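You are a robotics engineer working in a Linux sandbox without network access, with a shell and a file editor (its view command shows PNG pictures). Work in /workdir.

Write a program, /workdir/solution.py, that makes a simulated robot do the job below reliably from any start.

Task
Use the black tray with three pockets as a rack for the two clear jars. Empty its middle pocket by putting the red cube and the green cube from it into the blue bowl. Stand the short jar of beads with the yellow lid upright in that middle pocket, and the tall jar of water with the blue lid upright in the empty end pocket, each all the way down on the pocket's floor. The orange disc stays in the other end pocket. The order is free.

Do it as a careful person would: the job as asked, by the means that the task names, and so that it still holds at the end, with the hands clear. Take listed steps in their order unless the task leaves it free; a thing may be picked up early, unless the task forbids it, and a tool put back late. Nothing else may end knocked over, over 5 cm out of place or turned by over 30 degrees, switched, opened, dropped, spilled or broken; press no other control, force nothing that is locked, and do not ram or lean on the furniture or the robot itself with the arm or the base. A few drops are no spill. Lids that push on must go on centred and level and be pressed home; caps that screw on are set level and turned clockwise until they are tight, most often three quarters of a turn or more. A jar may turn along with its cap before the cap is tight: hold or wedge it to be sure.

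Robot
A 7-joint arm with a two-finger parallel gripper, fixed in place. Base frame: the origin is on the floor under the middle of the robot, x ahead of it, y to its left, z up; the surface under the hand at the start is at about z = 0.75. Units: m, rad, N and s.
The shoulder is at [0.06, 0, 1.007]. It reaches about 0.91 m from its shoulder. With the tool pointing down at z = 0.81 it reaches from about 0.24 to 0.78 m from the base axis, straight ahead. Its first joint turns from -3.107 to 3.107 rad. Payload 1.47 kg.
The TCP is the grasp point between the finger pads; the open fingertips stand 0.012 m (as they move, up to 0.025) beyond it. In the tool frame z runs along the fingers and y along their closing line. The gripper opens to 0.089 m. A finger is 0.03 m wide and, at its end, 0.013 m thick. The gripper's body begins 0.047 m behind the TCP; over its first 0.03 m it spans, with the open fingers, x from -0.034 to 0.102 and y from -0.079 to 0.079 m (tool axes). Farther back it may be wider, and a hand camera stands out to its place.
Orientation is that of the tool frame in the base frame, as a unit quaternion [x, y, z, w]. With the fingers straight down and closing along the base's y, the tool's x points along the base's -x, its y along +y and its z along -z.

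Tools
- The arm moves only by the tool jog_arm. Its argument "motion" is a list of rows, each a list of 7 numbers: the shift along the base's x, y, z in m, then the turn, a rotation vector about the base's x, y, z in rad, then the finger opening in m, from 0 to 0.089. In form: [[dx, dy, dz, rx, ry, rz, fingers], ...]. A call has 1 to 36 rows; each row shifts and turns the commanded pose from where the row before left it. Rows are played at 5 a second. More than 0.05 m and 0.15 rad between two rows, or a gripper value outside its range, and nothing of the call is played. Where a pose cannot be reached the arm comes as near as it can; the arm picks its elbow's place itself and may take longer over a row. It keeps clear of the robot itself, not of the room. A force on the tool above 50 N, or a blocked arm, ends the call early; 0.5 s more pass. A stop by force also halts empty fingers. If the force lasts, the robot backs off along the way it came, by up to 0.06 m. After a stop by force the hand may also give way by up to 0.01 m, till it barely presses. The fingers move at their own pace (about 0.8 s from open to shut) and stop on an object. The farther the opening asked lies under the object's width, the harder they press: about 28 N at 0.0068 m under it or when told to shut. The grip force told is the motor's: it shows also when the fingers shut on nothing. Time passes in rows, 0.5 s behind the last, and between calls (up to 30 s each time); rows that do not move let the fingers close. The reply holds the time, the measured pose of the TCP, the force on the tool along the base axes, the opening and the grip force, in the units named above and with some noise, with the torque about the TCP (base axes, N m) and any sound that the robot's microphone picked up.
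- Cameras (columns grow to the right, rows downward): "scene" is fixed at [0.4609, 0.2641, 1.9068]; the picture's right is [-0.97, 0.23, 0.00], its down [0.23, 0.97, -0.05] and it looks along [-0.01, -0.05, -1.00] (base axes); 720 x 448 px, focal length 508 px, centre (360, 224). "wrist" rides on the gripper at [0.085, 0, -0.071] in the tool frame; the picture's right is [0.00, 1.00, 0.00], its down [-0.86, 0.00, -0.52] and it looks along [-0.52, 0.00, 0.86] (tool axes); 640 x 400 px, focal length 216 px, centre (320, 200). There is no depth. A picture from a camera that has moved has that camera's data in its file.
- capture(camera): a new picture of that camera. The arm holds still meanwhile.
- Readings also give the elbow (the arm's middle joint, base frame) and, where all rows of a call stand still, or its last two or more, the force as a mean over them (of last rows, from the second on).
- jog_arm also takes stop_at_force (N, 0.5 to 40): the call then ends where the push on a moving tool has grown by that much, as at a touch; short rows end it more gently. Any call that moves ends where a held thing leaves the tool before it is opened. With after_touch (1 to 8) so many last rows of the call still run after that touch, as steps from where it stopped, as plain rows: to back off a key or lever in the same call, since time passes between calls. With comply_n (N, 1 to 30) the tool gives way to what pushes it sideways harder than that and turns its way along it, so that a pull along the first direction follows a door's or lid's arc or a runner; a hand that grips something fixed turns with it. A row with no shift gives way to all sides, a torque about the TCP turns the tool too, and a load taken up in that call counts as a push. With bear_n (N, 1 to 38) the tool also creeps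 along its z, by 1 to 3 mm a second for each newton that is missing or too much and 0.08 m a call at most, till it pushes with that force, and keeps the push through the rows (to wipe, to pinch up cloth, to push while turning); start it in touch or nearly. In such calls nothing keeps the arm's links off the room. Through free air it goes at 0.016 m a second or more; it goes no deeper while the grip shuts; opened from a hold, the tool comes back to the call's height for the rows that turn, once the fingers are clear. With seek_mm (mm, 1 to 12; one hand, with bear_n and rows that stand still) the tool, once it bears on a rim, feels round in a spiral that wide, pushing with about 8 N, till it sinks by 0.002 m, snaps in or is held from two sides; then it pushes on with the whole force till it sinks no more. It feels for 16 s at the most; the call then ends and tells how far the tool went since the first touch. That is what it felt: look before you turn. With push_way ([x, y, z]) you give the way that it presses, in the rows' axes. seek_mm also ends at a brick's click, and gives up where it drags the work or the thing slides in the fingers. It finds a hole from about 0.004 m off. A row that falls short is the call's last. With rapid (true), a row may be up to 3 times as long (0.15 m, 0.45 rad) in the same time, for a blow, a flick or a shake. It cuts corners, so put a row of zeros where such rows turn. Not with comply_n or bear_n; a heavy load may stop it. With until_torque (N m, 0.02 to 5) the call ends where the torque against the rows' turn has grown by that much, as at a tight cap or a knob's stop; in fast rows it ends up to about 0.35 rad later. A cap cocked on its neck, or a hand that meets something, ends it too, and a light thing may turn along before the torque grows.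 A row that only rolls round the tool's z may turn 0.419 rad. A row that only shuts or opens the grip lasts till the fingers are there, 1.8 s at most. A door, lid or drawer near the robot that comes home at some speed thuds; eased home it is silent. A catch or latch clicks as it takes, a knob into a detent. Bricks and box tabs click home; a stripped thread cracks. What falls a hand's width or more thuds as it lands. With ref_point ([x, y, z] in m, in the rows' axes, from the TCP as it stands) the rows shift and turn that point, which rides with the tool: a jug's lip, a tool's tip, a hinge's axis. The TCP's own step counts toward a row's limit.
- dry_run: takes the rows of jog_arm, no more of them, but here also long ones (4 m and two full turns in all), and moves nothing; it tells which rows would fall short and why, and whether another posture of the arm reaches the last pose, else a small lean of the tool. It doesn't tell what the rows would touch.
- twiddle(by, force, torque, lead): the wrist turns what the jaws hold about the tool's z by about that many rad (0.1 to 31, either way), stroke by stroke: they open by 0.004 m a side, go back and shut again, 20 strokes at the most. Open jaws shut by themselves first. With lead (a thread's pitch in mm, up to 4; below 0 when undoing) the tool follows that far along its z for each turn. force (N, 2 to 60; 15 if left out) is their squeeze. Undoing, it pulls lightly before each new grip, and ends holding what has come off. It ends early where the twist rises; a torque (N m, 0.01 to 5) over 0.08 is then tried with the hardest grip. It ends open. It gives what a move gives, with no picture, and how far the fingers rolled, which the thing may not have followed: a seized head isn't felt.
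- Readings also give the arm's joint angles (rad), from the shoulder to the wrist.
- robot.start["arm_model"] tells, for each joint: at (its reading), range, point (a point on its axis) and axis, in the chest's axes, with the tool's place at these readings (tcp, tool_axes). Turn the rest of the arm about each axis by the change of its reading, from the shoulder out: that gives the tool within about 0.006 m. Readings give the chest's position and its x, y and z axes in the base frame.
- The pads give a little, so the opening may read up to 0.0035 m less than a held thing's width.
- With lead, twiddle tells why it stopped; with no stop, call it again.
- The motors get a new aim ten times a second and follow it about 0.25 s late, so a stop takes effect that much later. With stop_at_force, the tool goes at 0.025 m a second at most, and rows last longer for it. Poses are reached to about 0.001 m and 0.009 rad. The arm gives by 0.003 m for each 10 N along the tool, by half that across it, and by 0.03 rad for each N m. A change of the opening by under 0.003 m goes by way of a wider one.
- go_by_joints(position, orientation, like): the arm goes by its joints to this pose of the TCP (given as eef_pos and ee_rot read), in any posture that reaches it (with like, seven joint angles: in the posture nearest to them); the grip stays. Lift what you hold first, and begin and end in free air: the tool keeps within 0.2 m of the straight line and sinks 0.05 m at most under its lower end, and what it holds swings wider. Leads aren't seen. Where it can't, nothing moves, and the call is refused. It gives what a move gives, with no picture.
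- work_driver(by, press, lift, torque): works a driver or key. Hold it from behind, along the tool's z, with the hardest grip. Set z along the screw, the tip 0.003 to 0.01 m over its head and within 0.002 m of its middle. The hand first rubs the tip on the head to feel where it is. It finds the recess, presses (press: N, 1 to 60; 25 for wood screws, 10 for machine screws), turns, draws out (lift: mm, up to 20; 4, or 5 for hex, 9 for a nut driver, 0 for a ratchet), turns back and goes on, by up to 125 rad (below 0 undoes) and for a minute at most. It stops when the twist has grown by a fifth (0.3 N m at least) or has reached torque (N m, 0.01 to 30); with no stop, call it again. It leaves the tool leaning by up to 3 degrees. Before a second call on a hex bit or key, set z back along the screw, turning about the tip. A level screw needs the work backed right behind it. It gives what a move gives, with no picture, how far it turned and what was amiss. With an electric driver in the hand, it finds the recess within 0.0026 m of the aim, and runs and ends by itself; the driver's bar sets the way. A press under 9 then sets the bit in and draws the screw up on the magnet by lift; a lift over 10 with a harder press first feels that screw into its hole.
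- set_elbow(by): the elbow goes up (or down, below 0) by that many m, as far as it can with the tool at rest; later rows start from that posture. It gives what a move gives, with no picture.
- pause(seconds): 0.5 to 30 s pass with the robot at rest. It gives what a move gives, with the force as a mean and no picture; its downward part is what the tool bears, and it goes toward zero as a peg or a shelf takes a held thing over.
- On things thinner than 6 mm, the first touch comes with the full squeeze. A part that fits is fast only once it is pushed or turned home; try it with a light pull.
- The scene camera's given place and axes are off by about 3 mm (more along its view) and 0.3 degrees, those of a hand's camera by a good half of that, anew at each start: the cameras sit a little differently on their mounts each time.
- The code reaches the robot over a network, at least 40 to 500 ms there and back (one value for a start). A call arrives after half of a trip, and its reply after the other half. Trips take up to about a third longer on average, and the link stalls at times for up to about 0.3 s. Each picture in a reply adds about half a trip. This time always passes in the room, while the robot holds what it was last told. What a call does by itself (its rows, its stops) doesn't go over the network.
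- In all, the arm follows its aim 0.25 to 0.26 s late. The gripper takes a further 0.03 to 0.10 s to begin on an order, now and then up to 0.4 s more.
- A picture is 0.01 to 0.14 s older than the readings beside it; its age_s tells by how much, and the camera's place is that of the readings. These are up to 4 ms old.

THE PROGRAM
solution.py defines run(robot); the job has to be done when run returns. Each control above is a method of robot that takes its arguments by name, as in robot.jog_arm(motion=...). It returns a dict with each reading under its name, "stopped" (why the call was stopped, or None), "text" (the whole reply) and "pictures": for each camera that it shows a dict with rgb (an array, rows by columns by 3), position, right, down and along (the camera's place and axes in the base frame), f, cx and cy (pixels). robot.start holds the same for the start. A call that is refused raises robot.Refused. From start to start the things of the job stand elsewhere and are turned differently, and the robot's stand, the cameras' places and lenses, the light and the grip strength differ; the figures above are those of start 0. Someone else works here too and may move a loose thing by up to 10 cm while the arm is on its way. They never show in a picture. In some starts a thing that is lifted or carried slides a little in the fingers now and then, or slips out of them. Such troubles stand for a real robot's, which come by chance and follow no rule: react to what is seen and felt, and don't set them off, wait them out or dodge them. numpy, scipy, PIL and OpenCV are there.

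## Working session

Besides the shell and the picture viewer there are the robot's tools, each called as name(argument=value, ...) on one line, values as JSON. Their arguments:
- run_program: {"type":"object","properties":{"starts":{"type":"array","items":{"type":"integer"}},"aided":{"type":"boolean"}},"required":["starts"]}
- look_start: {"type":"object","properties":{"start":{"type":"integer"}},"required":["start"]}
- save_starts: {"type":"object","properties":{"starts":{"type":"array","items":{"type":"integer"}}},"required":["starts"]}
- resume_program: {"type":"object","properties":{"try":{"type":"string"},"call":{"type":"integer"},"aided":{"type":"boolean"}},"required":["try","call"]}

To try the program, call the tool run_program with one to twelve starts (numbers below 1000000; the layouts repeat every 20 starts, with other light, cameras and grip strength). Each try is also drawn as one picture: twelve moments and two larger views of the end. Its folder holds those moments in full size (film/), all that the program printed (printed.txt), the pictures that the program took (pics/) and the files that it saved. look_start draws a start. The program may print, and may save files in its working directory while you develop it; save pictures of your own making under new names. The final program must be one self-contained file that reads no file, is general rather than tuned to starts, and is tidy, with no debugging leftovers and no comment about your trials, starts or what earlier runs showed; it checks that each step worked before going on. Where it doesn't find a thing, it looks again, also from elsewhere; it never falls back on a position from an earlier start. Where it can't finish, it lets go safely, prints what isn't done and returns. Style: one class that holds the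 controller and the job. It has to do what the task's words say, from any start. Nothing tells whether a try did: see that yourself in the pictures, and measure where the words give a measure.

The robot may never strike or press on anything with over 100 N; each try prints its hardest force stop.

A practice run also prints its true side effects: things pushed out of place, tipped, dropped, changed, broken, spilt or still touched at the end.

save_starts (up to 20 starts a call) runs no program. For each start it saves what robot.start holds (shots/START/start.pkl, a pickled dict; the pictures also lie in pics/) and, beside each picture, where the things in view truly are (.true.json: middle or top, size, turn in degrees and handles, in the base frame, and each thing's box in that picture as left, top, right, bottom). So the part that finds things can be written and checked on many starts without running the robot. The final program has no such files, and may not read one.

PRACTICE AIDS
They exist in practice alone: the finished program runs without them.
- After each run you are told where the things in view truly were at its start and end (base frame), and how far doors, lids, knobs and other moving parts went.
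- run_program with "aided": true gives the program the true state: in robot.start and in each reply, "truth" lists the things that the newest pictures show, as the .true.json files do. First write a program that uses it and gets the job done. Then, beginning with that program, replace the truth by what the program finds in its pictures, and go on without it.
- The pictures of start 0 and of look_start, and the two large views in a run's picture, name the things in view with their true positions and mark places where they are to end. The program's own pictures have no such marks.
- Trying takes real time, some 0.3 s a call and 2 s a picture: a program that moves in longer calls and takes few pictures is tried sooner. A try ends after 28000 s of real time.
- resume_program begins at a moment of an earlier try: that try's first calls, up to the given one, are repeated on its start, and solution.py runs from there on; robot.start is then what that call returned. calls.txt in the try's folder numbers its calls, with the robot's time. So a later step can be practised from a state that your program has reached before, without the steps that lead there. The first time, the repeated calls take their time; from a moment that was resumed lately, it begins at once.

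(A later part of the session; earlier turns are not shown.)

View /workdir/dev/s.png

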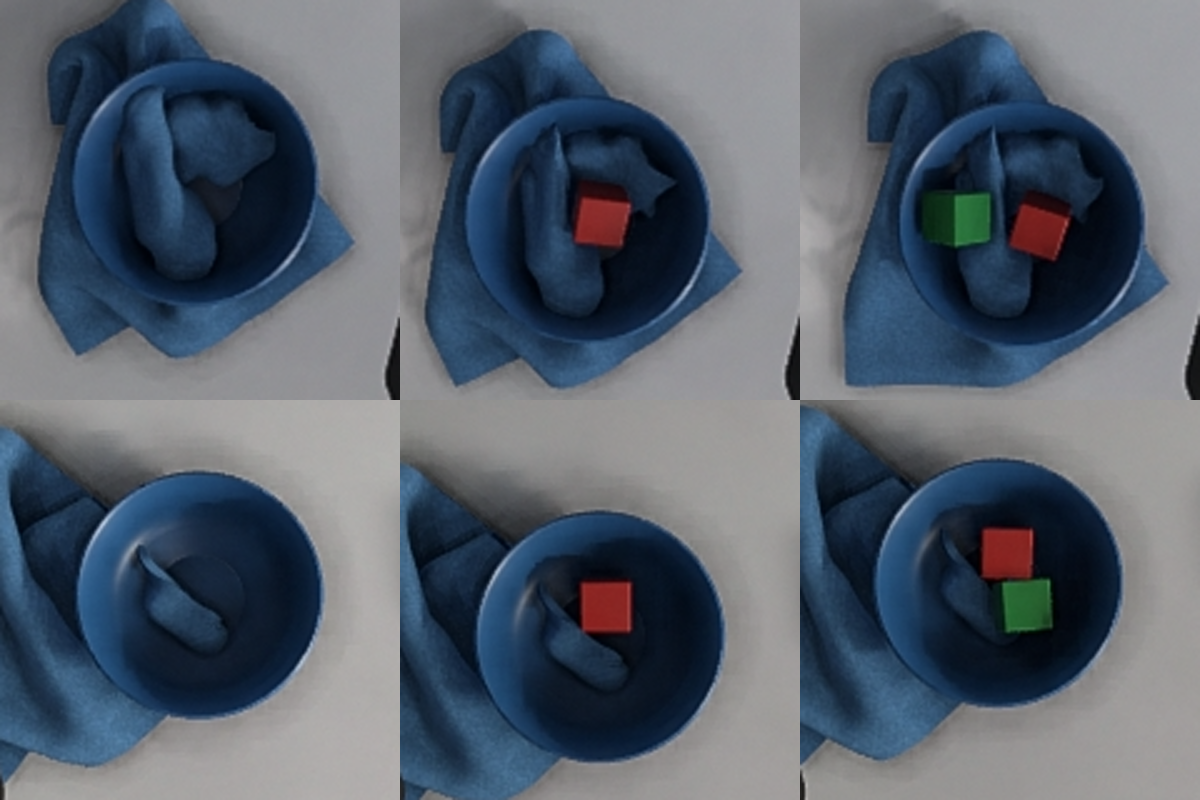

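```bash
cd /workdir && sed -n 1,330p dev/main.py
```

```text
"""Moves two cubes from a tray into a bowl, then racks two jars in the tray's free pockets.

A pose of the hand is [x, y, z, yaw, lean]: the fingers lean from straight down toward the
heading yaw, which is also the side of the hand camera. A place of a thing is [x, y, z, yaw]
of the middle of its foot. The tray's own x runs from the disc's pocket to the other end.
"""
from contextlib import suppress
from copy import copy
from itertools import product
from types import SimpleNamespace

import cv2
import numpy as np
from numpy.linalg import norm
from scipy.optimize import least_squares
from scipy.spatial.transform import Rotation

UP = np.array([0.0, 0.0, 1.0])
RISE = np.array([0.0, 0.0, 1.0, 0.0, 0.0])

TABLE = 0.75
TRAY = np.array([0.224, 0.096, 0.032])
POCKET = np.array([0.068, 0.088])
PITCH = 0.074
FLOOR = 0.0035
CUBE = 0.025
LID = 0.015
CUBES = ("red cube", "green cube")
JARS = ("bead jar", "water jar")
ROUND = {
    "disc": SimpleNamespace(radius=0.0205, height=0.005, pocket=-1),
    "bead jar": SimpleNamespace(radius=0.030, height=0.096, lid=0.0255, grip=0.063, pocket=0),
    "water jar": SimpleNamespace(radius=0.031, height=0.151, lid=0.0263, grip=0.120, pocket=1),
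    "bowl": SimpleNamespace(radius=0.059, height=0.046),
}
HUES = {"red cube": (1, 18), "disc": (27, 13), "bead jar": (46, 15), "green cube": (131, 37),
        "water jar": (214, 27), "bowl": (214, 27)}

# How far outside its true outline a thing's edge shows in a picture, in pixels.
BLOOM = {"red cube": 0.3, "green cube": 0.3, "bead jar": 0.8, "water jar": 0.3, "tray": -0.3}

WIDE = 0.089
WRIST = 0.247
WRIST_OFFSET = 0.076
REACH = 0.63
LEAST_ROOM = 0.001
ENOUGH_ROOM = 0.003
HOVER = 0.06
LOOK_HEIGHT = 0.20
SEARCH_HEIGHT = 0.33
TRIES = 6


class JarRacker:
    """The controller and the job. A step that fails raises RuntimeError and is tried anew."""

    def __init__(self, robot):
        self.robot = robot
        self.shoulder = np.add(robot.start["chest position"], robot.start["arm_model"]["point"][1])
        self.read(robot.start)
        picture = robot.start["pictures"]["wrist"]
        self.eye = (picture["position"] - self.pose[:3]) @ self.axes
        self.gaze = picture["along"] @ self.axes
        self.mount = np.zeros(6)
        self.opening = WIDE
        self.table = TABLE
        self.places = {}
        self.held = None
        self.misses = []
        self.done = set()

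    # Geometry

    @staticmethod
    def wrap(angle, period=2 * np.pi):
        return (angle + period / 2) % period - period / 2

    @staticmethod
    def heading(yaw):
        return np.array([np.cos(yaw), np.sin(yaw), 0.0])

    @staticmethod
    def spin(yaw):
        return Rotation.from_rotvec(yaw * UP).as_matrix()

    @staticmethod
    def apart(one, other):
        return norm(one[:2] - other[:2])

    @staticmethod
    def block(*spans, spacing=1.0):
        ticks = [np.linspace(low, high, 1 + int(np.ceil(abs(high - low) / spacing))) for low, high in spans]
        return np.array(list(product(*ticks)))

    @staticmethod
    def drum(radius, heights, count=36):
        angles = np.linspace(0, 2 * np.pi, count, endpoint=False)
        return np.array([[radius * np.cos(a), radius * np.sin(a), z] for z in heights for a in angles])

    @staticmethod
    def off_box(local, size):
        excess = np.abs(local[..., :2]) - size / 2
        return norm(np.maximum(excess, 0), axis=-1) + np.minimum(excess.max(-1), 0)

    @staticmethod
    def fingertip(gap):
        return np.sqrt(0.055 ** 2 - (gap / 2 - 0.009) ** 2) - 0.030

    def bearing(self, spot):
        return np.arctan2(spot[1] - self.shoulder[1], spot[0] - self.shoulder[0])

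    def orient(self, yaw, lean):
        out = self.heading(yaw)
        x, z = np.cos(lean) * out + np.sin(lean) * UP, np.sin(lean) * out - np.cos(lean) * UP
        return np.column_stack([x, np.cross(z, x), z])

    def to_base(self, place, points):
        return points @ self.spin(place[3]).T + place[:3]

    def to_local(self, place, points):
        return (points - place[:3]) @ self.spin(place[3])

    def pocket(self, index):
        tray = self.places["tray"]
        return np.append(self.to_base(tray, np.array([index * PITCH, 0, FLOOR])), tray[3])

    def in_pocket(self, spot, index):
        return self.off_box(self.to_local(self.pocket(index), spot[:3]), POCKET) < 0

    def ground(self, spot):
        on_tray = "tray" in self.places and any(self.in_pocket(spot, k) for k in (-1, 0, 1))
        return self.table + FLOOR * on_tray

    def solid(self, name):
        """Points on a thing that can be carried, in its own axes."""
        if name in CUBES:
            return self.block((-CUBE / 2, CUBE / 2), (-CUBE / 2, CUBE / 2), (0, CUBE))
        return self.drum(ROUND[name].radius, np.linspace(0, ROUND[name].height, 4))

    def marking(self, name):
        """Points whose outline is that of the thing's coloured part, in its own axes."""
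        if name in CUBES:
            return self.solid(name)
        if name == "tray":
            x, y = TRAY[:2] / 2 - 0.005
            return np.vstack([self.drum(0.005, (0, TRAY[2]), 12) + c for c in self.block((-x, x), (-y, y), (0, 0))])
        thing = ROUND[name]
        if name in JARS:
            return self.drum(thing.lid, (thing.height - LID, thing.height))
        return self.drum(thing.radius, (thing.height,))

    def hand(self, gap):
        """Points on the hand in tool axes, and the margin that each should keep."""
        tip, y = self.fingertip(gap), gap / 2
        finger = np.vstack([self.block((-0.015, 0.015), (y, y + 0.013), (tip - d, tip - d), spacing=0.0045)
                            for d in (0, 0.015, 0.03)]
                           + [[[x, y + 0.013 + 0.022 * t, tip - 0.03 - 0.026 * t] for x in (-0.019, 0, 0.019)]
                              for t in (0.25, 0.5, 0.75, 1)])
        body = np.vstack([self.block((-0.034, 0.034), (-0.079, 0.079), (-0.077, -0.047), spacing=0.02),
                          self.block((0.05, 0.102), (-0.025, 0.025), (-0.097, -0.047), spacing=0.025),
                          self.drum(0.052, np.linspace(-WRIST, -0.1, 5), 12)])
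        margins = np.repeat([0.0, 0.006], [2 * len(finger), len(body)])
        return np.vstack([finger, finger * (1, -1, 1), body]), margins

    def room(self, points, ignore=()):
        """Each point's distance from the known things; below zero inside one."""
        least = np.ones(points.shape[:-1])
        for name, place in self.places.items():
            if name in ignore or name == "disc":
                continue
            local = self.to_local(place, points)
            if name == "tray":
                pockets = np.min([self.off_box(local - (k * PITCH, 0, 0), POCKET) for k in (-1, 0, 1)], 0)
                aside, height = np.maximum(self.off_box(local, TRAY[:2]), -pockets), TRAY[2]
            elif name in CUBES:
                aside, height = self.off_box(local, CUBE), CUBE
            else:
                aside, height = norm(local[..., :2], axis=-1) - ROUND[name].radius, ROUND[name].height
            if name in JARS:
                aside = aside + (ROUND[name].radius - ROUND[name].lid) * (local[..., 2] > height - LID)
            least = np.minimum(least, np.maximum(aside, local[..., 2] - height))
        return least

    # Planning

    def reaches(self, pose):
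        along = self.orient(*pose[3:])[:, 2]
        wrist = pose[:3] - WRIST * along - self.shoulder
        axial = wrist @ along
        return np.hypot(axial, norm(wrist - axial * along) - WRIST_OFFSET) < REACH

    def drawn_in(self, pose):
        """The pose, brought toward the robot until it is within reach."""
        pose = np.array(pose)
        while not self.reaches(pose) and self.apart(pose, self.shoulder) > 0.3:
            pose[:3] -= 0.01 * self.heading(self.bearing(pose))
        return pose

    def vantage(self, spot, height, turn=0.0, lean=None):
        """A pose at this height over the table from which the hand camera looks at the spot."""
        if lean is None:
            plumb = np.arctan2(-self.gaze[0], self.gaze[2])
            lean = plumb * np.clip((self.apart(spot, self.shoulder) - 0.2) / 0.15, 0, 1)
        yaw = self.bearing(spot) + turn
        eye, gaze = (self.orient(yaw, lean) @ v for v in (self.eye, self.gaze))
        tcp = spot[:3] + gaze * (self.table + height + eye[2] - spot[2]) / gaze[2] - eye
        return self.drawn_in([*tcp, yaw, lean])

    def roomiest(self, spot, turns, gaps, tcps, lift, ignore=(), leans=np.arange(0, 1.05, 0.07)):
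        """The pose and opening at a spot that leave the hand most room, simple ones preferred.

        turns holds pairs of a yaw and its cost; tcps(axes, gap) gives pairs of a TCP and its cost.
        """
        ahead = self.bearing(spot)
        options = []
        for (yaw, cost), lean, (rank, gap) in product(turns, leans, enumerate(gaps)):
            turn = self.wrap(yaw - ahead)
            misses = sum(self.apart(m, spot) < 0.02 and abs(self.wrap(m[3] - yaw, np.pi)) < 0.5 for m in self.misses)
            if abs(turn) < 2.2:
                options.append((cost + 0.0003 * (abs(turn) + rank) + 0.001 * (lean + 2 * misses), ahead + turn, lean, gap))
        hands = {gap: self.hand(gap) for gap in gaps}
        best = SimpleNamespace(score=-np.inf, room=-np.inf)
        for cost, yaw, lean, gap in sorted(options):
            if ENOUGH_ROOM - cost < best.score:
                break
            axes = self.orient(yaw, lean)
            spots, costs = map(np.array, zip(*tcps(axes, gap)))
            if not all(self.reaches(np.array([*spots.mean(0), yaw, lean]) + h * RISE) for h in (0, lift)):
                continue
            points, margins = hands[gap]
            room = (self.room(spots[:, None] + points @ axes.T, ignore) - margins).min(1)
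            scores = np.minimum(room, ENOUGH_ROOM) - costs - cost
            k = scores.argmax()
            if scores[k] > best.score:
                best = SimpleNamespace(score=scores[k], room=room[k], pose=np.array([*spots[k], yaw, lean]), gap=gap)
        return best

    def plan_cube_grasp(self, name):
        cube = self.places[name]

        def tcps(axes, gap):
            sin, cos = axes[2, 0], -axes[2, 2]
            out = np.cross(UP, axes[:, 1])
            tcp = cube[:3] + (0.006 + self.fingertip(CUBE) * cos + 0.015 * sin) * UP - 0.017 * sin * out
            return [(tcp + x * out + y * axes[:, 1], 0.1 * abs(x) + 0.05 * abs(y))
                    for x in (-0.008, -0.004, 0, 0.004, 0.008) for y in np.linspace(-1, 1, 5) * (gap - CUBE) / 3]

        turns = [(cube[3] + k * np.pi / 2 + skew, 0.004 * abs(skew)) for k in range(4) for skew in (-0.2, 0, 0.2)]
        return self.roomiest(cube, turns, (0.05, 0.034, 0.03), tcps, 0.07, leans=np.arange(0, 1.05, 0.13))

    def plan_cube_press(self, name):
        """Plans to set the shut fingertips on a cube's top."""
        cube = self.places[name]

        def tcps(axes, gap):
            tcp = cube[:3] + CUBE * UP - self.fingertip(gap) * axes[:, 2]
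            return [(tcp + s, 0.05 * norm(s)) for s in self.block((-0.008, 0.008), (-0.008, 0.008), (0, 0), spacing=0.002)]

        return self.roomiest(cube, [(cube[3] + k * np.pi / 4, 0) for k in range(8)], (0.0,), tcps, 0.07, (name,))

    def plan_around(self, tcp, gap, ignore):
        """Plans for a round thing, which the hand may meet at any yaw."""
        turns = [(self.bearing(tcp) + turn, 0) for turn in np.arange(-2.1, 2.2, 0.3)]
        return self.roomiest(tcp, turns, (gap,), lambda *_: [(tcp, 0)], 0.065, ignore)

    def plan_jar_grasp(self, name):
        return self.plan_around(self.places[name][:3] + ROUND[name].grip * UP, WIDE, (name,))

    def plan_seat(self, name):
        """Plans the pose that stands the held jar on its pocket's floor, best with the fingers closing along the tray."""
        pocket = self.pocket(ROUND[name].pocket)
        tcp = pocket[:3] + ROUND[name].grip * UP
        turns = [(pocket[3] + k * np.pi / 2, 0.0 if k % 2 else 0.01) for k in range(4)]
        plan = self.roomiest(pocket, turns, (self.held.gap + 0.008,), lambda *_: [(tcp, 0)], 0.06, leans=self.held.origin[4:])
        if plan.room < -0.007:
            raise RuntimeError(f"there is no room at the pocket for the {name}")
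        return plan.pose

    def clear_height(self, goal, lowest):
        """The lowest level at which the hand and its load pass the known things on the way to a goal."""
        points = self.hand(self.state["finger_gap"])[0]
        if self.held:
            points = np.vstack([points, self.held.points])
        count = 3 + int(self.apart(goal, self.pose) / 0.015 + abs(goal[3] - self.pose[3]) / 0.15)
        swept = np.array([points @ self.orient(*p[3:]).T + (*p[:2], 0) for p in np.linspace(self.pose, goal, count)])
        for z in lowest + np.arange(0, 0.25, 0.01):
            room = self.room(swept + z * UP).min(1)
            if room.min() > min(0.02, room[0], room[-1]) - 0.002:
                break
        return z

    # Moving

    def read(self, reply):
        self.state = reply
        self.axes = Rotation.from_quat(reply["ee_rot"]).as_matrix()
        ahead = self.bearing(reply["eef_pos"])
        yaw = ahead + self.wrap(np.arctan2(self.axes[0, 1], -self.axes[1, 1]) - ahead)
        self.pose = np.array([*reply["eef_pos"], yaw, np.arctan2(self.axes[2, 0], -self.axes[2, 2])])

    def jog(self, steps, **options):
        """Plays rows of shifts and turns; tells whether a touch ended them."""
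        reply = self.robot.jog_arm(motion=[[*map(float, step), self.opening] for step in steps], **options)
        self.read(reply)
        if self.held and reply["finger_gap"] < self.held.gap / 2:
            name, self.held = self.held.name, None
            self.places[name] = np.array([*self.pose[:2], self.ground(self.pose), 0.0])
            raise RuntimeError(f"the {name} slipped out")
        if any(key.startswith("out of reach") for key in reply):
            raise RuntimeError("a pose was out of reach")
        if reply["stopped"] and not options:
            raise RuntimeError(f"the arm was stopped: {reply['stopped']}")
        return bool(reply["stopped"])

    def eased(self, distance, angle):
        stride = 0.03 if self.held else 0.048
        count = 1 + int(np.pi / 2 * max(distance / stride, angle / 0.14))
        return (1 - np.cos(np.linspace(0, np.pi, count + 1))) / 2

    def move(self, goal):
        """Goes straight from the measured pose to the goal."""
        change = goal - self.pose
        shares = self.eased(norm(change[:3]), norm(change[3:]) + 0.02)
        if len(shares) > 37:
            self.move(self.pose + change / 2)
            return self.move(goal)
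        poses = self.pose + shares[:, None] * change
        axes = Rotation.from_matrix([self.axes] + [self.orient(*p[3:]) for p in poses[1:]])
        self.jog(np.hstack([np.diff(poses[:, :3], axis=0), (axes[1:] * axes[:-1].inv()).as_rotvec()]))
```

```bash
cd /workdir && sed -n 330,660p dev/main.py
```

```text
    def shift(self, step, **options):
        """Shifts the hand without turning it; tells whether a touch ended the move."""
        shares = np.diff(self.eased(norm(step), 0))
        return self.jog(np.outer(shares, [*step, 0, 0, 0]), **options)

    def lower(self, z, force=4):
        return self.shift((z - self.pose[2]) * UP, stop_at_force=force)

    def rise(self, z):
        """Goes straight up, and toward the robot where the reach ends."""
        top = self.pose + (z - self.pose[2]) * RISE
        straight = [p for p in np.linspace(self.pose, top, 12) if self.reaches(p)]
        if z > self.pose[2] + 0.003 and len(straight) > 1:
            self.shift(straight[-1][:3] - self.pose[:3])
        if z > self.pose[2] + 0.01:
            self.move(self.drawn_in(top))

    def travel(self, goal, opening=WIDE):
        """Goes up, across and down to the goal. Empty fingers take the given opening on the way."""
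        lowest = max(goal[2], self.pose[2])
        if not self.held and self.apart(goal, self.pose) > 0.15:
            lowest = max(lowest, self.table + LOOK_HEIGHT)
        z = self.clear_height(goal, lowest)
        self.rise(z)
        if not self.held:
            self.opening = opening
        if z > goal[2] + 0.01:
            self.move(self.drawn_in(goal + (z - goal[2]) * RISE))
        self.move(goal)

    def set_fingers(self, opening):
        self.opening = opening
        self.jog(np.zeros((1, 6)))

    def grasp(self, name):
        """Shuts the fingers on a thing and checks its width."""
        opening = self.opening
        self.set_fingers(0.0)
        gap = self.state["finger_gap"]
        low, high = (CUBE - 0.004, CUBE + 0.0015) if name in CUBES else 2 * ROUND[name].radius + np.array([-0.006, 0.003])
        if not low < gap < high:
            self.set_fingers(opening)
            raise RuntimeError(f"the fingers did not shut on the {name}")
        points = (self.to_base(self.places.pop(name), self.solid(name)) - self.pose[:3]) @ self.axes
        self.held = SimpleNamespace(name=name, gap=gap, points=points, origin=self.pose.copy())

    def release(self, clearance):
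        """Lets go of the held thing and lifts the fingers off it."""
        held, self.held = self.held, None
        points = held.points @ self.axes.T + self.pose[:3]
        self.places[held.name] = np.array([*points.mean(0)[:2], self.ground(points.mean(0)), self.pose[3]])
        self.set_fingers(min(held.gap + 2 * clearance, WIDE))
        self.rise(self.pose[2] + 0.07)

    def put_back(self):
        """Sets the held thing down where it was taken."""
        origin = self.held.origin
        self.rise(max(self.pose[2], origin[2] + 0.09))
        self.travel(self.drawn_in(origin + 0.06 * RISE))
        self.move(origin + 0.04 * RISE)
        self.set_down()

    def set_down(self):
        """Lowers the held thing until it touches, and lets go."""
        self.lower(self.held.origin[2] - 0.006)
        self.release(0.004)

    # Seeing

    def look(self, camera="wrist"):
        return self.make_view(self.robot.capture(camera=camera)["pictures"][camera], camera == "wrist")

    def make_view(self, picture, on_wrist):
        """Balances a picture and maps, for each thing, its colour and the contrast at its edge."""
        rgb = picture["rgb"].astype(np.float32)
        pixels = rgb[::4, ::4].reshape(-1, 3)
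        high, low = pixels.max(1), pixels.min(1)
        pale = (high < 245) & (low > 0.75 * high) & (high >= np.median(high))
        image = (rgb / (np.median(pixels[pale], 0) if pale.sum() > 50 else 200)).astype(np.float32)
        hue, saturation, value = cv2.split(cv2.cvtColor(cv2.GaussianBlur(image, (0, 0), 0.7), cv2.COLOR_RGB2HSV))
        vivid = np.clip(2 * saturation * value / (value + 0.12), 0, 1)
        colour = {name: vivid * np.clip(2 - 2 * np.abs(self.wrap(hue - middle, 360)) / width, 0, 1)
                  for name, (middle, width) in HUES.items()}
        colour["tray"] = np.clip((0.62 - value) / 0.45, 0, 1)
        red, green, blue = cv2.split(image)
        contrast = {**colour, "tray": -(red + green + blue) / 3, "disc": red - blue,
                    "red cube": red - (green + blue) / 2, "green cube": 1.5 * green - 0.75 * (red + blue)}
        view = SimpleNamespace(image=image, colour=colour, contrast=contrast, on_wrist=on_wrist, f=picture["f"],
                               centre=np.array([picture["cx"], picture["cy"]]) - 0.5,
                               position=np.array(picture["position"], float),
                               axes=np.array([picture[k] for k in ("right", "down", "along")], float),
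                               free=np.ones(value.shape, np.uint8))
        if not on_wrist:
            return view
        view.free[int(0.875 * len(value)):] = 0
        return self.masked(view, [part @ self.axes.T + self.pose[:3] for part in self.hand_parts()])

    def hand_parts(self):
        """Convex parts of the fingers and their load, as the hand camera sees them, in tool axes."""
        tip, y = self.fingertip(self.state["finger_gap"]), self.state["finger_gap"] / 2
        pad = [(y, tip), (y + 0.013, tip), (y + 0.013, tip - 0.03), (y, tip - 0.04)]
        link = [(y + 0.013, tip - 0.035), (y + 0.03, tip - 0.06), (0.045, -0.07), (0.015, -0.07), (y, tip - 0.04)]
        parts = [np.array([[x, side * a, z] for a, z in part for x in (-0.015, 0.015)])
                 for part in (pad, link) for side in (-1, 1)]
        if self.held:
            parts.append(np.vstack([self.held.points, self.held.points - 0.01 * self.axes[2]]))
        return parts

    def masked(self, view, solids):
        view = copy(view)
        view.free = view.free.copy()
        for points in solids:
            polygon = np.clip(self.outline(view, points), -9999, 9999).round().astype(np.int32)
            cv2.fillConvexPoly(view.free, polygon, 0)
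            cv2.polylines(view.free, [polygon], True, 0, 8)
        return view

    def camera(self, view, mount=None):
        if not view.on_wrist:
            return view.position, view.axes
        mount = self.mount if mount is None else mount
        return view.position + mount[:3] @ view.axes, Rotation.from_rotvec(mount[3:]).as_matrix() @ view.axes

    def project(self, view, points, mount=None):
        position, axes = self.camera(view, mount)
        local = (points - position) @ axes.T
        return view.centre + view.f * local[..., :2] / np.maximum(local[..., 2:], 0.01)

    def cast(self, view, pixel, z):
        position, axes = self.camera(view)
        ray = np.append((pixel - view.centre) / view.f, 1.0) @ axes
        return position + ray * (z - position[2]) / min(ray[2], -1e-3)

    def outline(self, view, points, mount=None):
        pixels = self.project(view, points, mount)
        return pixels[cv2.convexHull(pixels.astype(np.float32), returnPoints=False)[:, 0]]

    def silhouette(self, view, points):
        mask = np.zeros_like(view.free)
        cv2.fillConvexPoly(mask, (np.clip(self.outline(view, points), -9999, 9999) * 16).astype(np.int32), 1, shift=4)
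        return (mask & view.free) > 0

    @staticmethod
    def sample(image, pixels):
        pixels = pixels.astype(np.float32)
        return cv2.remap(image, pixels[..., 0], pixels[..., 1], cv2.INTER_LINEAR)

    @staticmethod
    def sides(polygon):
        step = np.roll(polygon, -1, 0) - polygon
        length = np.maximum(norm(step, axis=1), 1e-9)
        return step, length, np.column_stack([step[:, 1], -step[:, 0]]) / length[:, None]

    def outside(self, polygon, pixels):
        _, length, normal = self.sides(polygon)
        return (pixels @ normal.T - (polygon * normal).sum(1))[:, length > 0.01].max(1)

    def edges(self, view, name, points, span):
        """Edge pixels near an outline, and how many were sought. Edges at a foot lie in shadow and are left out."""
        pixels = self.project(view, points)
        hull = cv2.convexHull(pixels.astype(np.float32), returnPoints=False)[:, 0]
        raised = (points[hull, 2] > points[:, 2].max() - 0.001) | (name in JARS)
        step, length, normal = self.sides(pixels[hull])
        ends = np.cumsum(length)
        along = (np.arange(120) + 0.5) * ends[-1] / 120
        side = np.searchsorted(ends, along)
        base = pixels[hull][side] + step[side] * (1 - (ends[side] - along) / length[side])[:, None]
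        offsets = np.arange(-span - 1, span + 1.01, 0.5)
        rays = base[:, None] + offsets[:, None] * normal[side][:, None]
        sought = (self.sample(view.free, rays).min(1) > 0) & (raised & np.roll(raised, -1))[side]
        profile = self.sample(view.contrast[name], rays)
        fall = np.maximum(profile[:, :-4] - profile[:, 4:], 0)
        weight = fall ** 2 * (np.abs(np.arange(fall.shape[1]) - fall.argmax(1)[:, None]) <= 3)
        shift = weight @ offsets[2:-2] / (weight.sum(1) + 1e-9)
        return (base + shift[:, None] * normal[side])[sought & (fall.max(1) > 0.08)], sought.sum()

    def fit(self, view, name, guess, z_spread=0.0):
        """Fits a thing's place to its edges; the score is the share of its outline that they bear out."""
        marking = self.marking(name)
        spread = np.array([0.01, 0.01, z_spread, 0.5 if name in CUBES else 0.1 if name == "tray" else 0.0])
        size = np.sqrt(cv2.contourArea(self.outline(view, self.to_base(guess, marking)).astype(np.float32)))

        def misfit(v):
            polygon = self.outline(view, self.to_base(guess + v * spread, marking))
            return np.append(self.outside(polygon, pixels) - BLOOM.get(name, 0.0), v)

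        x = np.zeros(4)
        for share in (0.2, 0.1, 0.04):
            points = self.to_base(guess + x * spread, marking)
            pixels, sought = self.edges(view, name, points, np.clip(round(share * size), 2, 14))
            if len(pixels) < 15:
                return SimpleNamespace(place=guess, score=0.0)
            x = least_squares(misfit, x, loss="cauchy", f_scale=max(1.0, 0.1 * share * size),
                              max_nfev=20, xtol=1e-3, ftol=1e-3).x
        close = np.abs(misfit(x)[:-4]) < np.clip(0.025 * size, 1.5, 3)
        return SimpleNamespace(place=guess + x * spread, pixels=pixels[close], score=close.sum() / sought)

    def blobs(self, view, name):
        """Patches of a thing's colour. A cube's are also split by brightness, to part it from its like."""
        mask = (view.colour[name] > 0.5) & (view.free > 0)
        for level in (-1, 0.2, 0.3, 0.45) if name in CUBES else (-1,):
            patches = cv2.morphologyEx(np.uint8(mask & (view.contrast[name] > level)), cv2.MORPH_OPEN, np.ones((3, 3)))
            count, labels, stats, middles = cv2.connectedComponentsWithStats(patches)
            yield from ((labels == k, middles[k]) for k in range(1, count) if stats[k, cv2.CC_STAT_AREA] >= 15)

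    def find_marked(self, view, name, near, within, gauge):
        """Fits of a cube, the disc or a lid. With gauge, the height is taken from the size in the picture."""
        marking = self.marking(name)
        found = []
        for blob, pixel in self.blobs(view, name):
            def overlap(place):
                model = self.silhouette(view, self.to_base(place, marking))
                return (model & blob).sum() / (model | blob).sum()

            guess = np.array([*self.cast(view, pixel, near[2] + marking[:, 2].mean())[:2], near[2], 0.0])
            if self.apart(guess, near) > within or any(self.apart(guess, f.place) < 0.015 for f in found) or overlap(guess) < 0.25:
                continue
            if name in CUBES:
                guess = max((guess + (0, 0, 0, a) for a in np.arange(0, np.pi / 2, np.pi / 16)), key=overlap)
            fit = self.fit(view, name, guess, 0.02 * gauge)
            doubt = 0.006 + 0.25 * norm(guess[:3] - view.position) ** 2 if name in CUBES else 0.018
            if gauge and fit.place[2] < self.ground(fit.place) + doubt:
                level = self.ground(fit.place)
                top = self.project(view, fit.place[:3] + marking[:, 2].max() * UP)
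                spot = self.cast(view, top, level + marking[:, 2].max())
                fit = self.fit(view, name, np.array([*spot[:2], level, fit.place[3]]))
            fit.score = (fit.score + overlap(fit.place)) / 2
            if fit.score > 0.6:
                found.append(fit)
        return found

    def plan_view(self, view, image, middle, within, cell):
        """A picture resampled on a level grid about a point: the grid, the picture and its free part."""
        ticks = np.arange(-within, within + cell / 2, cell)
        grid = middle + np.dstack([*np.meshgrid(ticks, ticks), np.zeros((len(ticks),) * 2)])
        pixels = self.project(view, grid)
        return grid, self.sample(image, pixels), self.sample(view.free, pixels).astype(np.float32)

    @staticmethod
    def correlate(image, kernel):
        return cv2.filter2D(image, -1, kernel.astype(np.float32), borderType=cv2.BORDER_CONSTANT)

    def find_bowl(self, view, near, within):
        """The best circle of the rim's size with blue inside."""
        bowl, cell = ROUND["bowl"], 0.002
        middle = np.array([*near[:2], self.table + bowl.height])
        grid, plan, free = self.plan_view(view, np.dstack([view.image, view.colour["bowl"]]), middle, within + bowl.radius, cell)
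        plan, free = cv2.GaussianBlur(plan, (0, 0), 0.8), cv2.erode(free, np.ones((5, 5)))
        gy, gx = np.gradient(np.log(plan[..., :3] + 0.1), axis=(0, 1))
        power = cv2.blur((gx ** 2 + gy ** 2).sum(2), (3, 3)) + 0.05 ** 2
        even, odd = (cv2.blur(g.sum(2), (3, 3)) / power * free for g in (gx ** 2 - gy ** 2, 2 * gx * gy))
        x, y = np.meshgrid(*[np.arange(-34, 35) * cell] * 2)
        radius, angle = np.hypot(x, y), np.arctan2(y, x)
        ring, inner = np.exp(-0.5 * ((radius - bowl.radius) / cell) ** 2), (radius < bowl.radius - cell) * radius
        ring, inner = ring / ring.sum(), inner / inner.sum()
        rim = self.correlate(even, ring * np.cos(2 * angle)) + self.correlate(odd, ring * np.sin(2 * angle))
        rim /= np.maximum(self.correlate(free, ring), 0.5)
        blue = self.correlate(np.minimum(2 * plan[..., 3], 1) * free, inner) / np.maximum(self.correlate(free, inner), 0.2)
        score = rim * np.clip(2 * blue - 0.7, 0, 1)
        best = np.unravel_index(score.argmax(), score.shape)
        fit = SimpleNamespace(place=np.array([*grid[best][:2], self.table, 0.0]), score=score[best])
        return [fit] if fit.score > 0.5 else []

    def tray_guess(self, view, near, within):
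        """The best dark rectangle of the tray's size, with the yaw that is nearest to the given one."""
        cell = 0.005
        filled = np.max([view.colour["tray"] * (1 - view.colour["bowl"])] + [view.colour[n] for n in ("disc", *CUBES)], 0)
        middle = np.array([*near[:2], self.table + 0.7 * TRAY[2]])
        grid, plan, free = self.plan_view(view, filled, middle, within + TRAY[0] / 2, cell)
        patch = np.dstack(np.meshgrid(*[np.arange(-30, 31) * cell] * 2))
        guesses = []
        for yaw in near[3] + np.arange(-15, 15) * np.pi / 30:
            off = self.off_box(patch @ self.spin(yaw)[:2, :2], TRAY[:2])
            inner, ring = off < 0, (off > 0) & (off < 0.025)
            score = self.correlate((plan - 0.5) * free, inner / inner.sum() - ring / ring.sum())
            best = np.unravel_index(score.argmax(), score.shape)
            guesses.append((score[best], *grid[best][:2], self.table, yaw))
        return np.array(max(guesses)[1:])

    def find_tray(self, view, near, within):
        """Fits of the tray. One that is not known yet must have the disc in an end pocket."""
        view = self.masked(view, [self.to_base(self.places[n], self.solid(n)) for n in JARS if n in self.places])
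        if within < 0.5:
            level = np.array([*near[:2], self.table, near[3]])
            fits = [self.fit(view, "tray", guess) for guess in (level, self.tray_guess(view, near, within))]
            fits[1].score -= 0.03
        else:
            fits = []
            for disc in self.find_marked(view, "disc", near, within, False):
                fit = self.fit(view, "tray", self.tray_guess(view, disc.place, PITCH))
                u, v, _ = self.to_local(fit.place, disc.place[:3])
                fit.place[3] += np.pi * (u > 0)
                if abs(abs(u) - PITCH) < 0.03 and abs(v) < 0.04:
                    fits.append(fit)
        return [fit for fit in fits if fit.score > 0.7]

    def find(self, view, name, near=None, within=0.13, gauge=False):
        """Fits of a thing near a place, or anywhere within reach, the best first."""
        if near is None:
            near, within = np.array([*self.shoulder[:2], self.table, 0.0]), 0.95
        if name == "tray":
            found = self.find_tray(view, near, within)
        elif name == "bowl":
            found = self.find_bowl(view, near, within)
        else:
            found = self.find_marked(view, name, near, within, gauge)
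        return sorted(found, key=lambda fit: -fit.score)

    def track(self, view, name, in_focus):
        """Updates a thing's place from a view. One seen aslant and in passing changes only if it has clearly moved."""
        known = self.places[name]
        found = self.find(view, name, known, 0.25 if in_focus and name in CUBES + JARS else 0.13, in_focus)
        if found:
            sight = view.position - found[0].place[:3] - self.marking(name)[:, 2].max() * UP
            if in_focus or name == "tray" or self.apart(found[0].place, known) > 0.006 * (norm(sight[:2]) / sight[2]) ** 2:
                self.places[name] = found[0].place
        return bool(found)

    def observe(self, name):
        """Takes a picture and updates a thing and its neighbours; tells whether the thing was seen."""
        view = self.look()
        if not self.track(view, name, True):
            return False
        for other, place in list(self.places.items()):
            if other != name and self.apart(place, self.places[name]) < (0.13 if other == "tray" else 0.3):
                self.track(view, other, False)
        return True

    def candidates(self, views, name):
        """Places anywhere within reach where these views clearly show the thing, the likeliest first."""
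```

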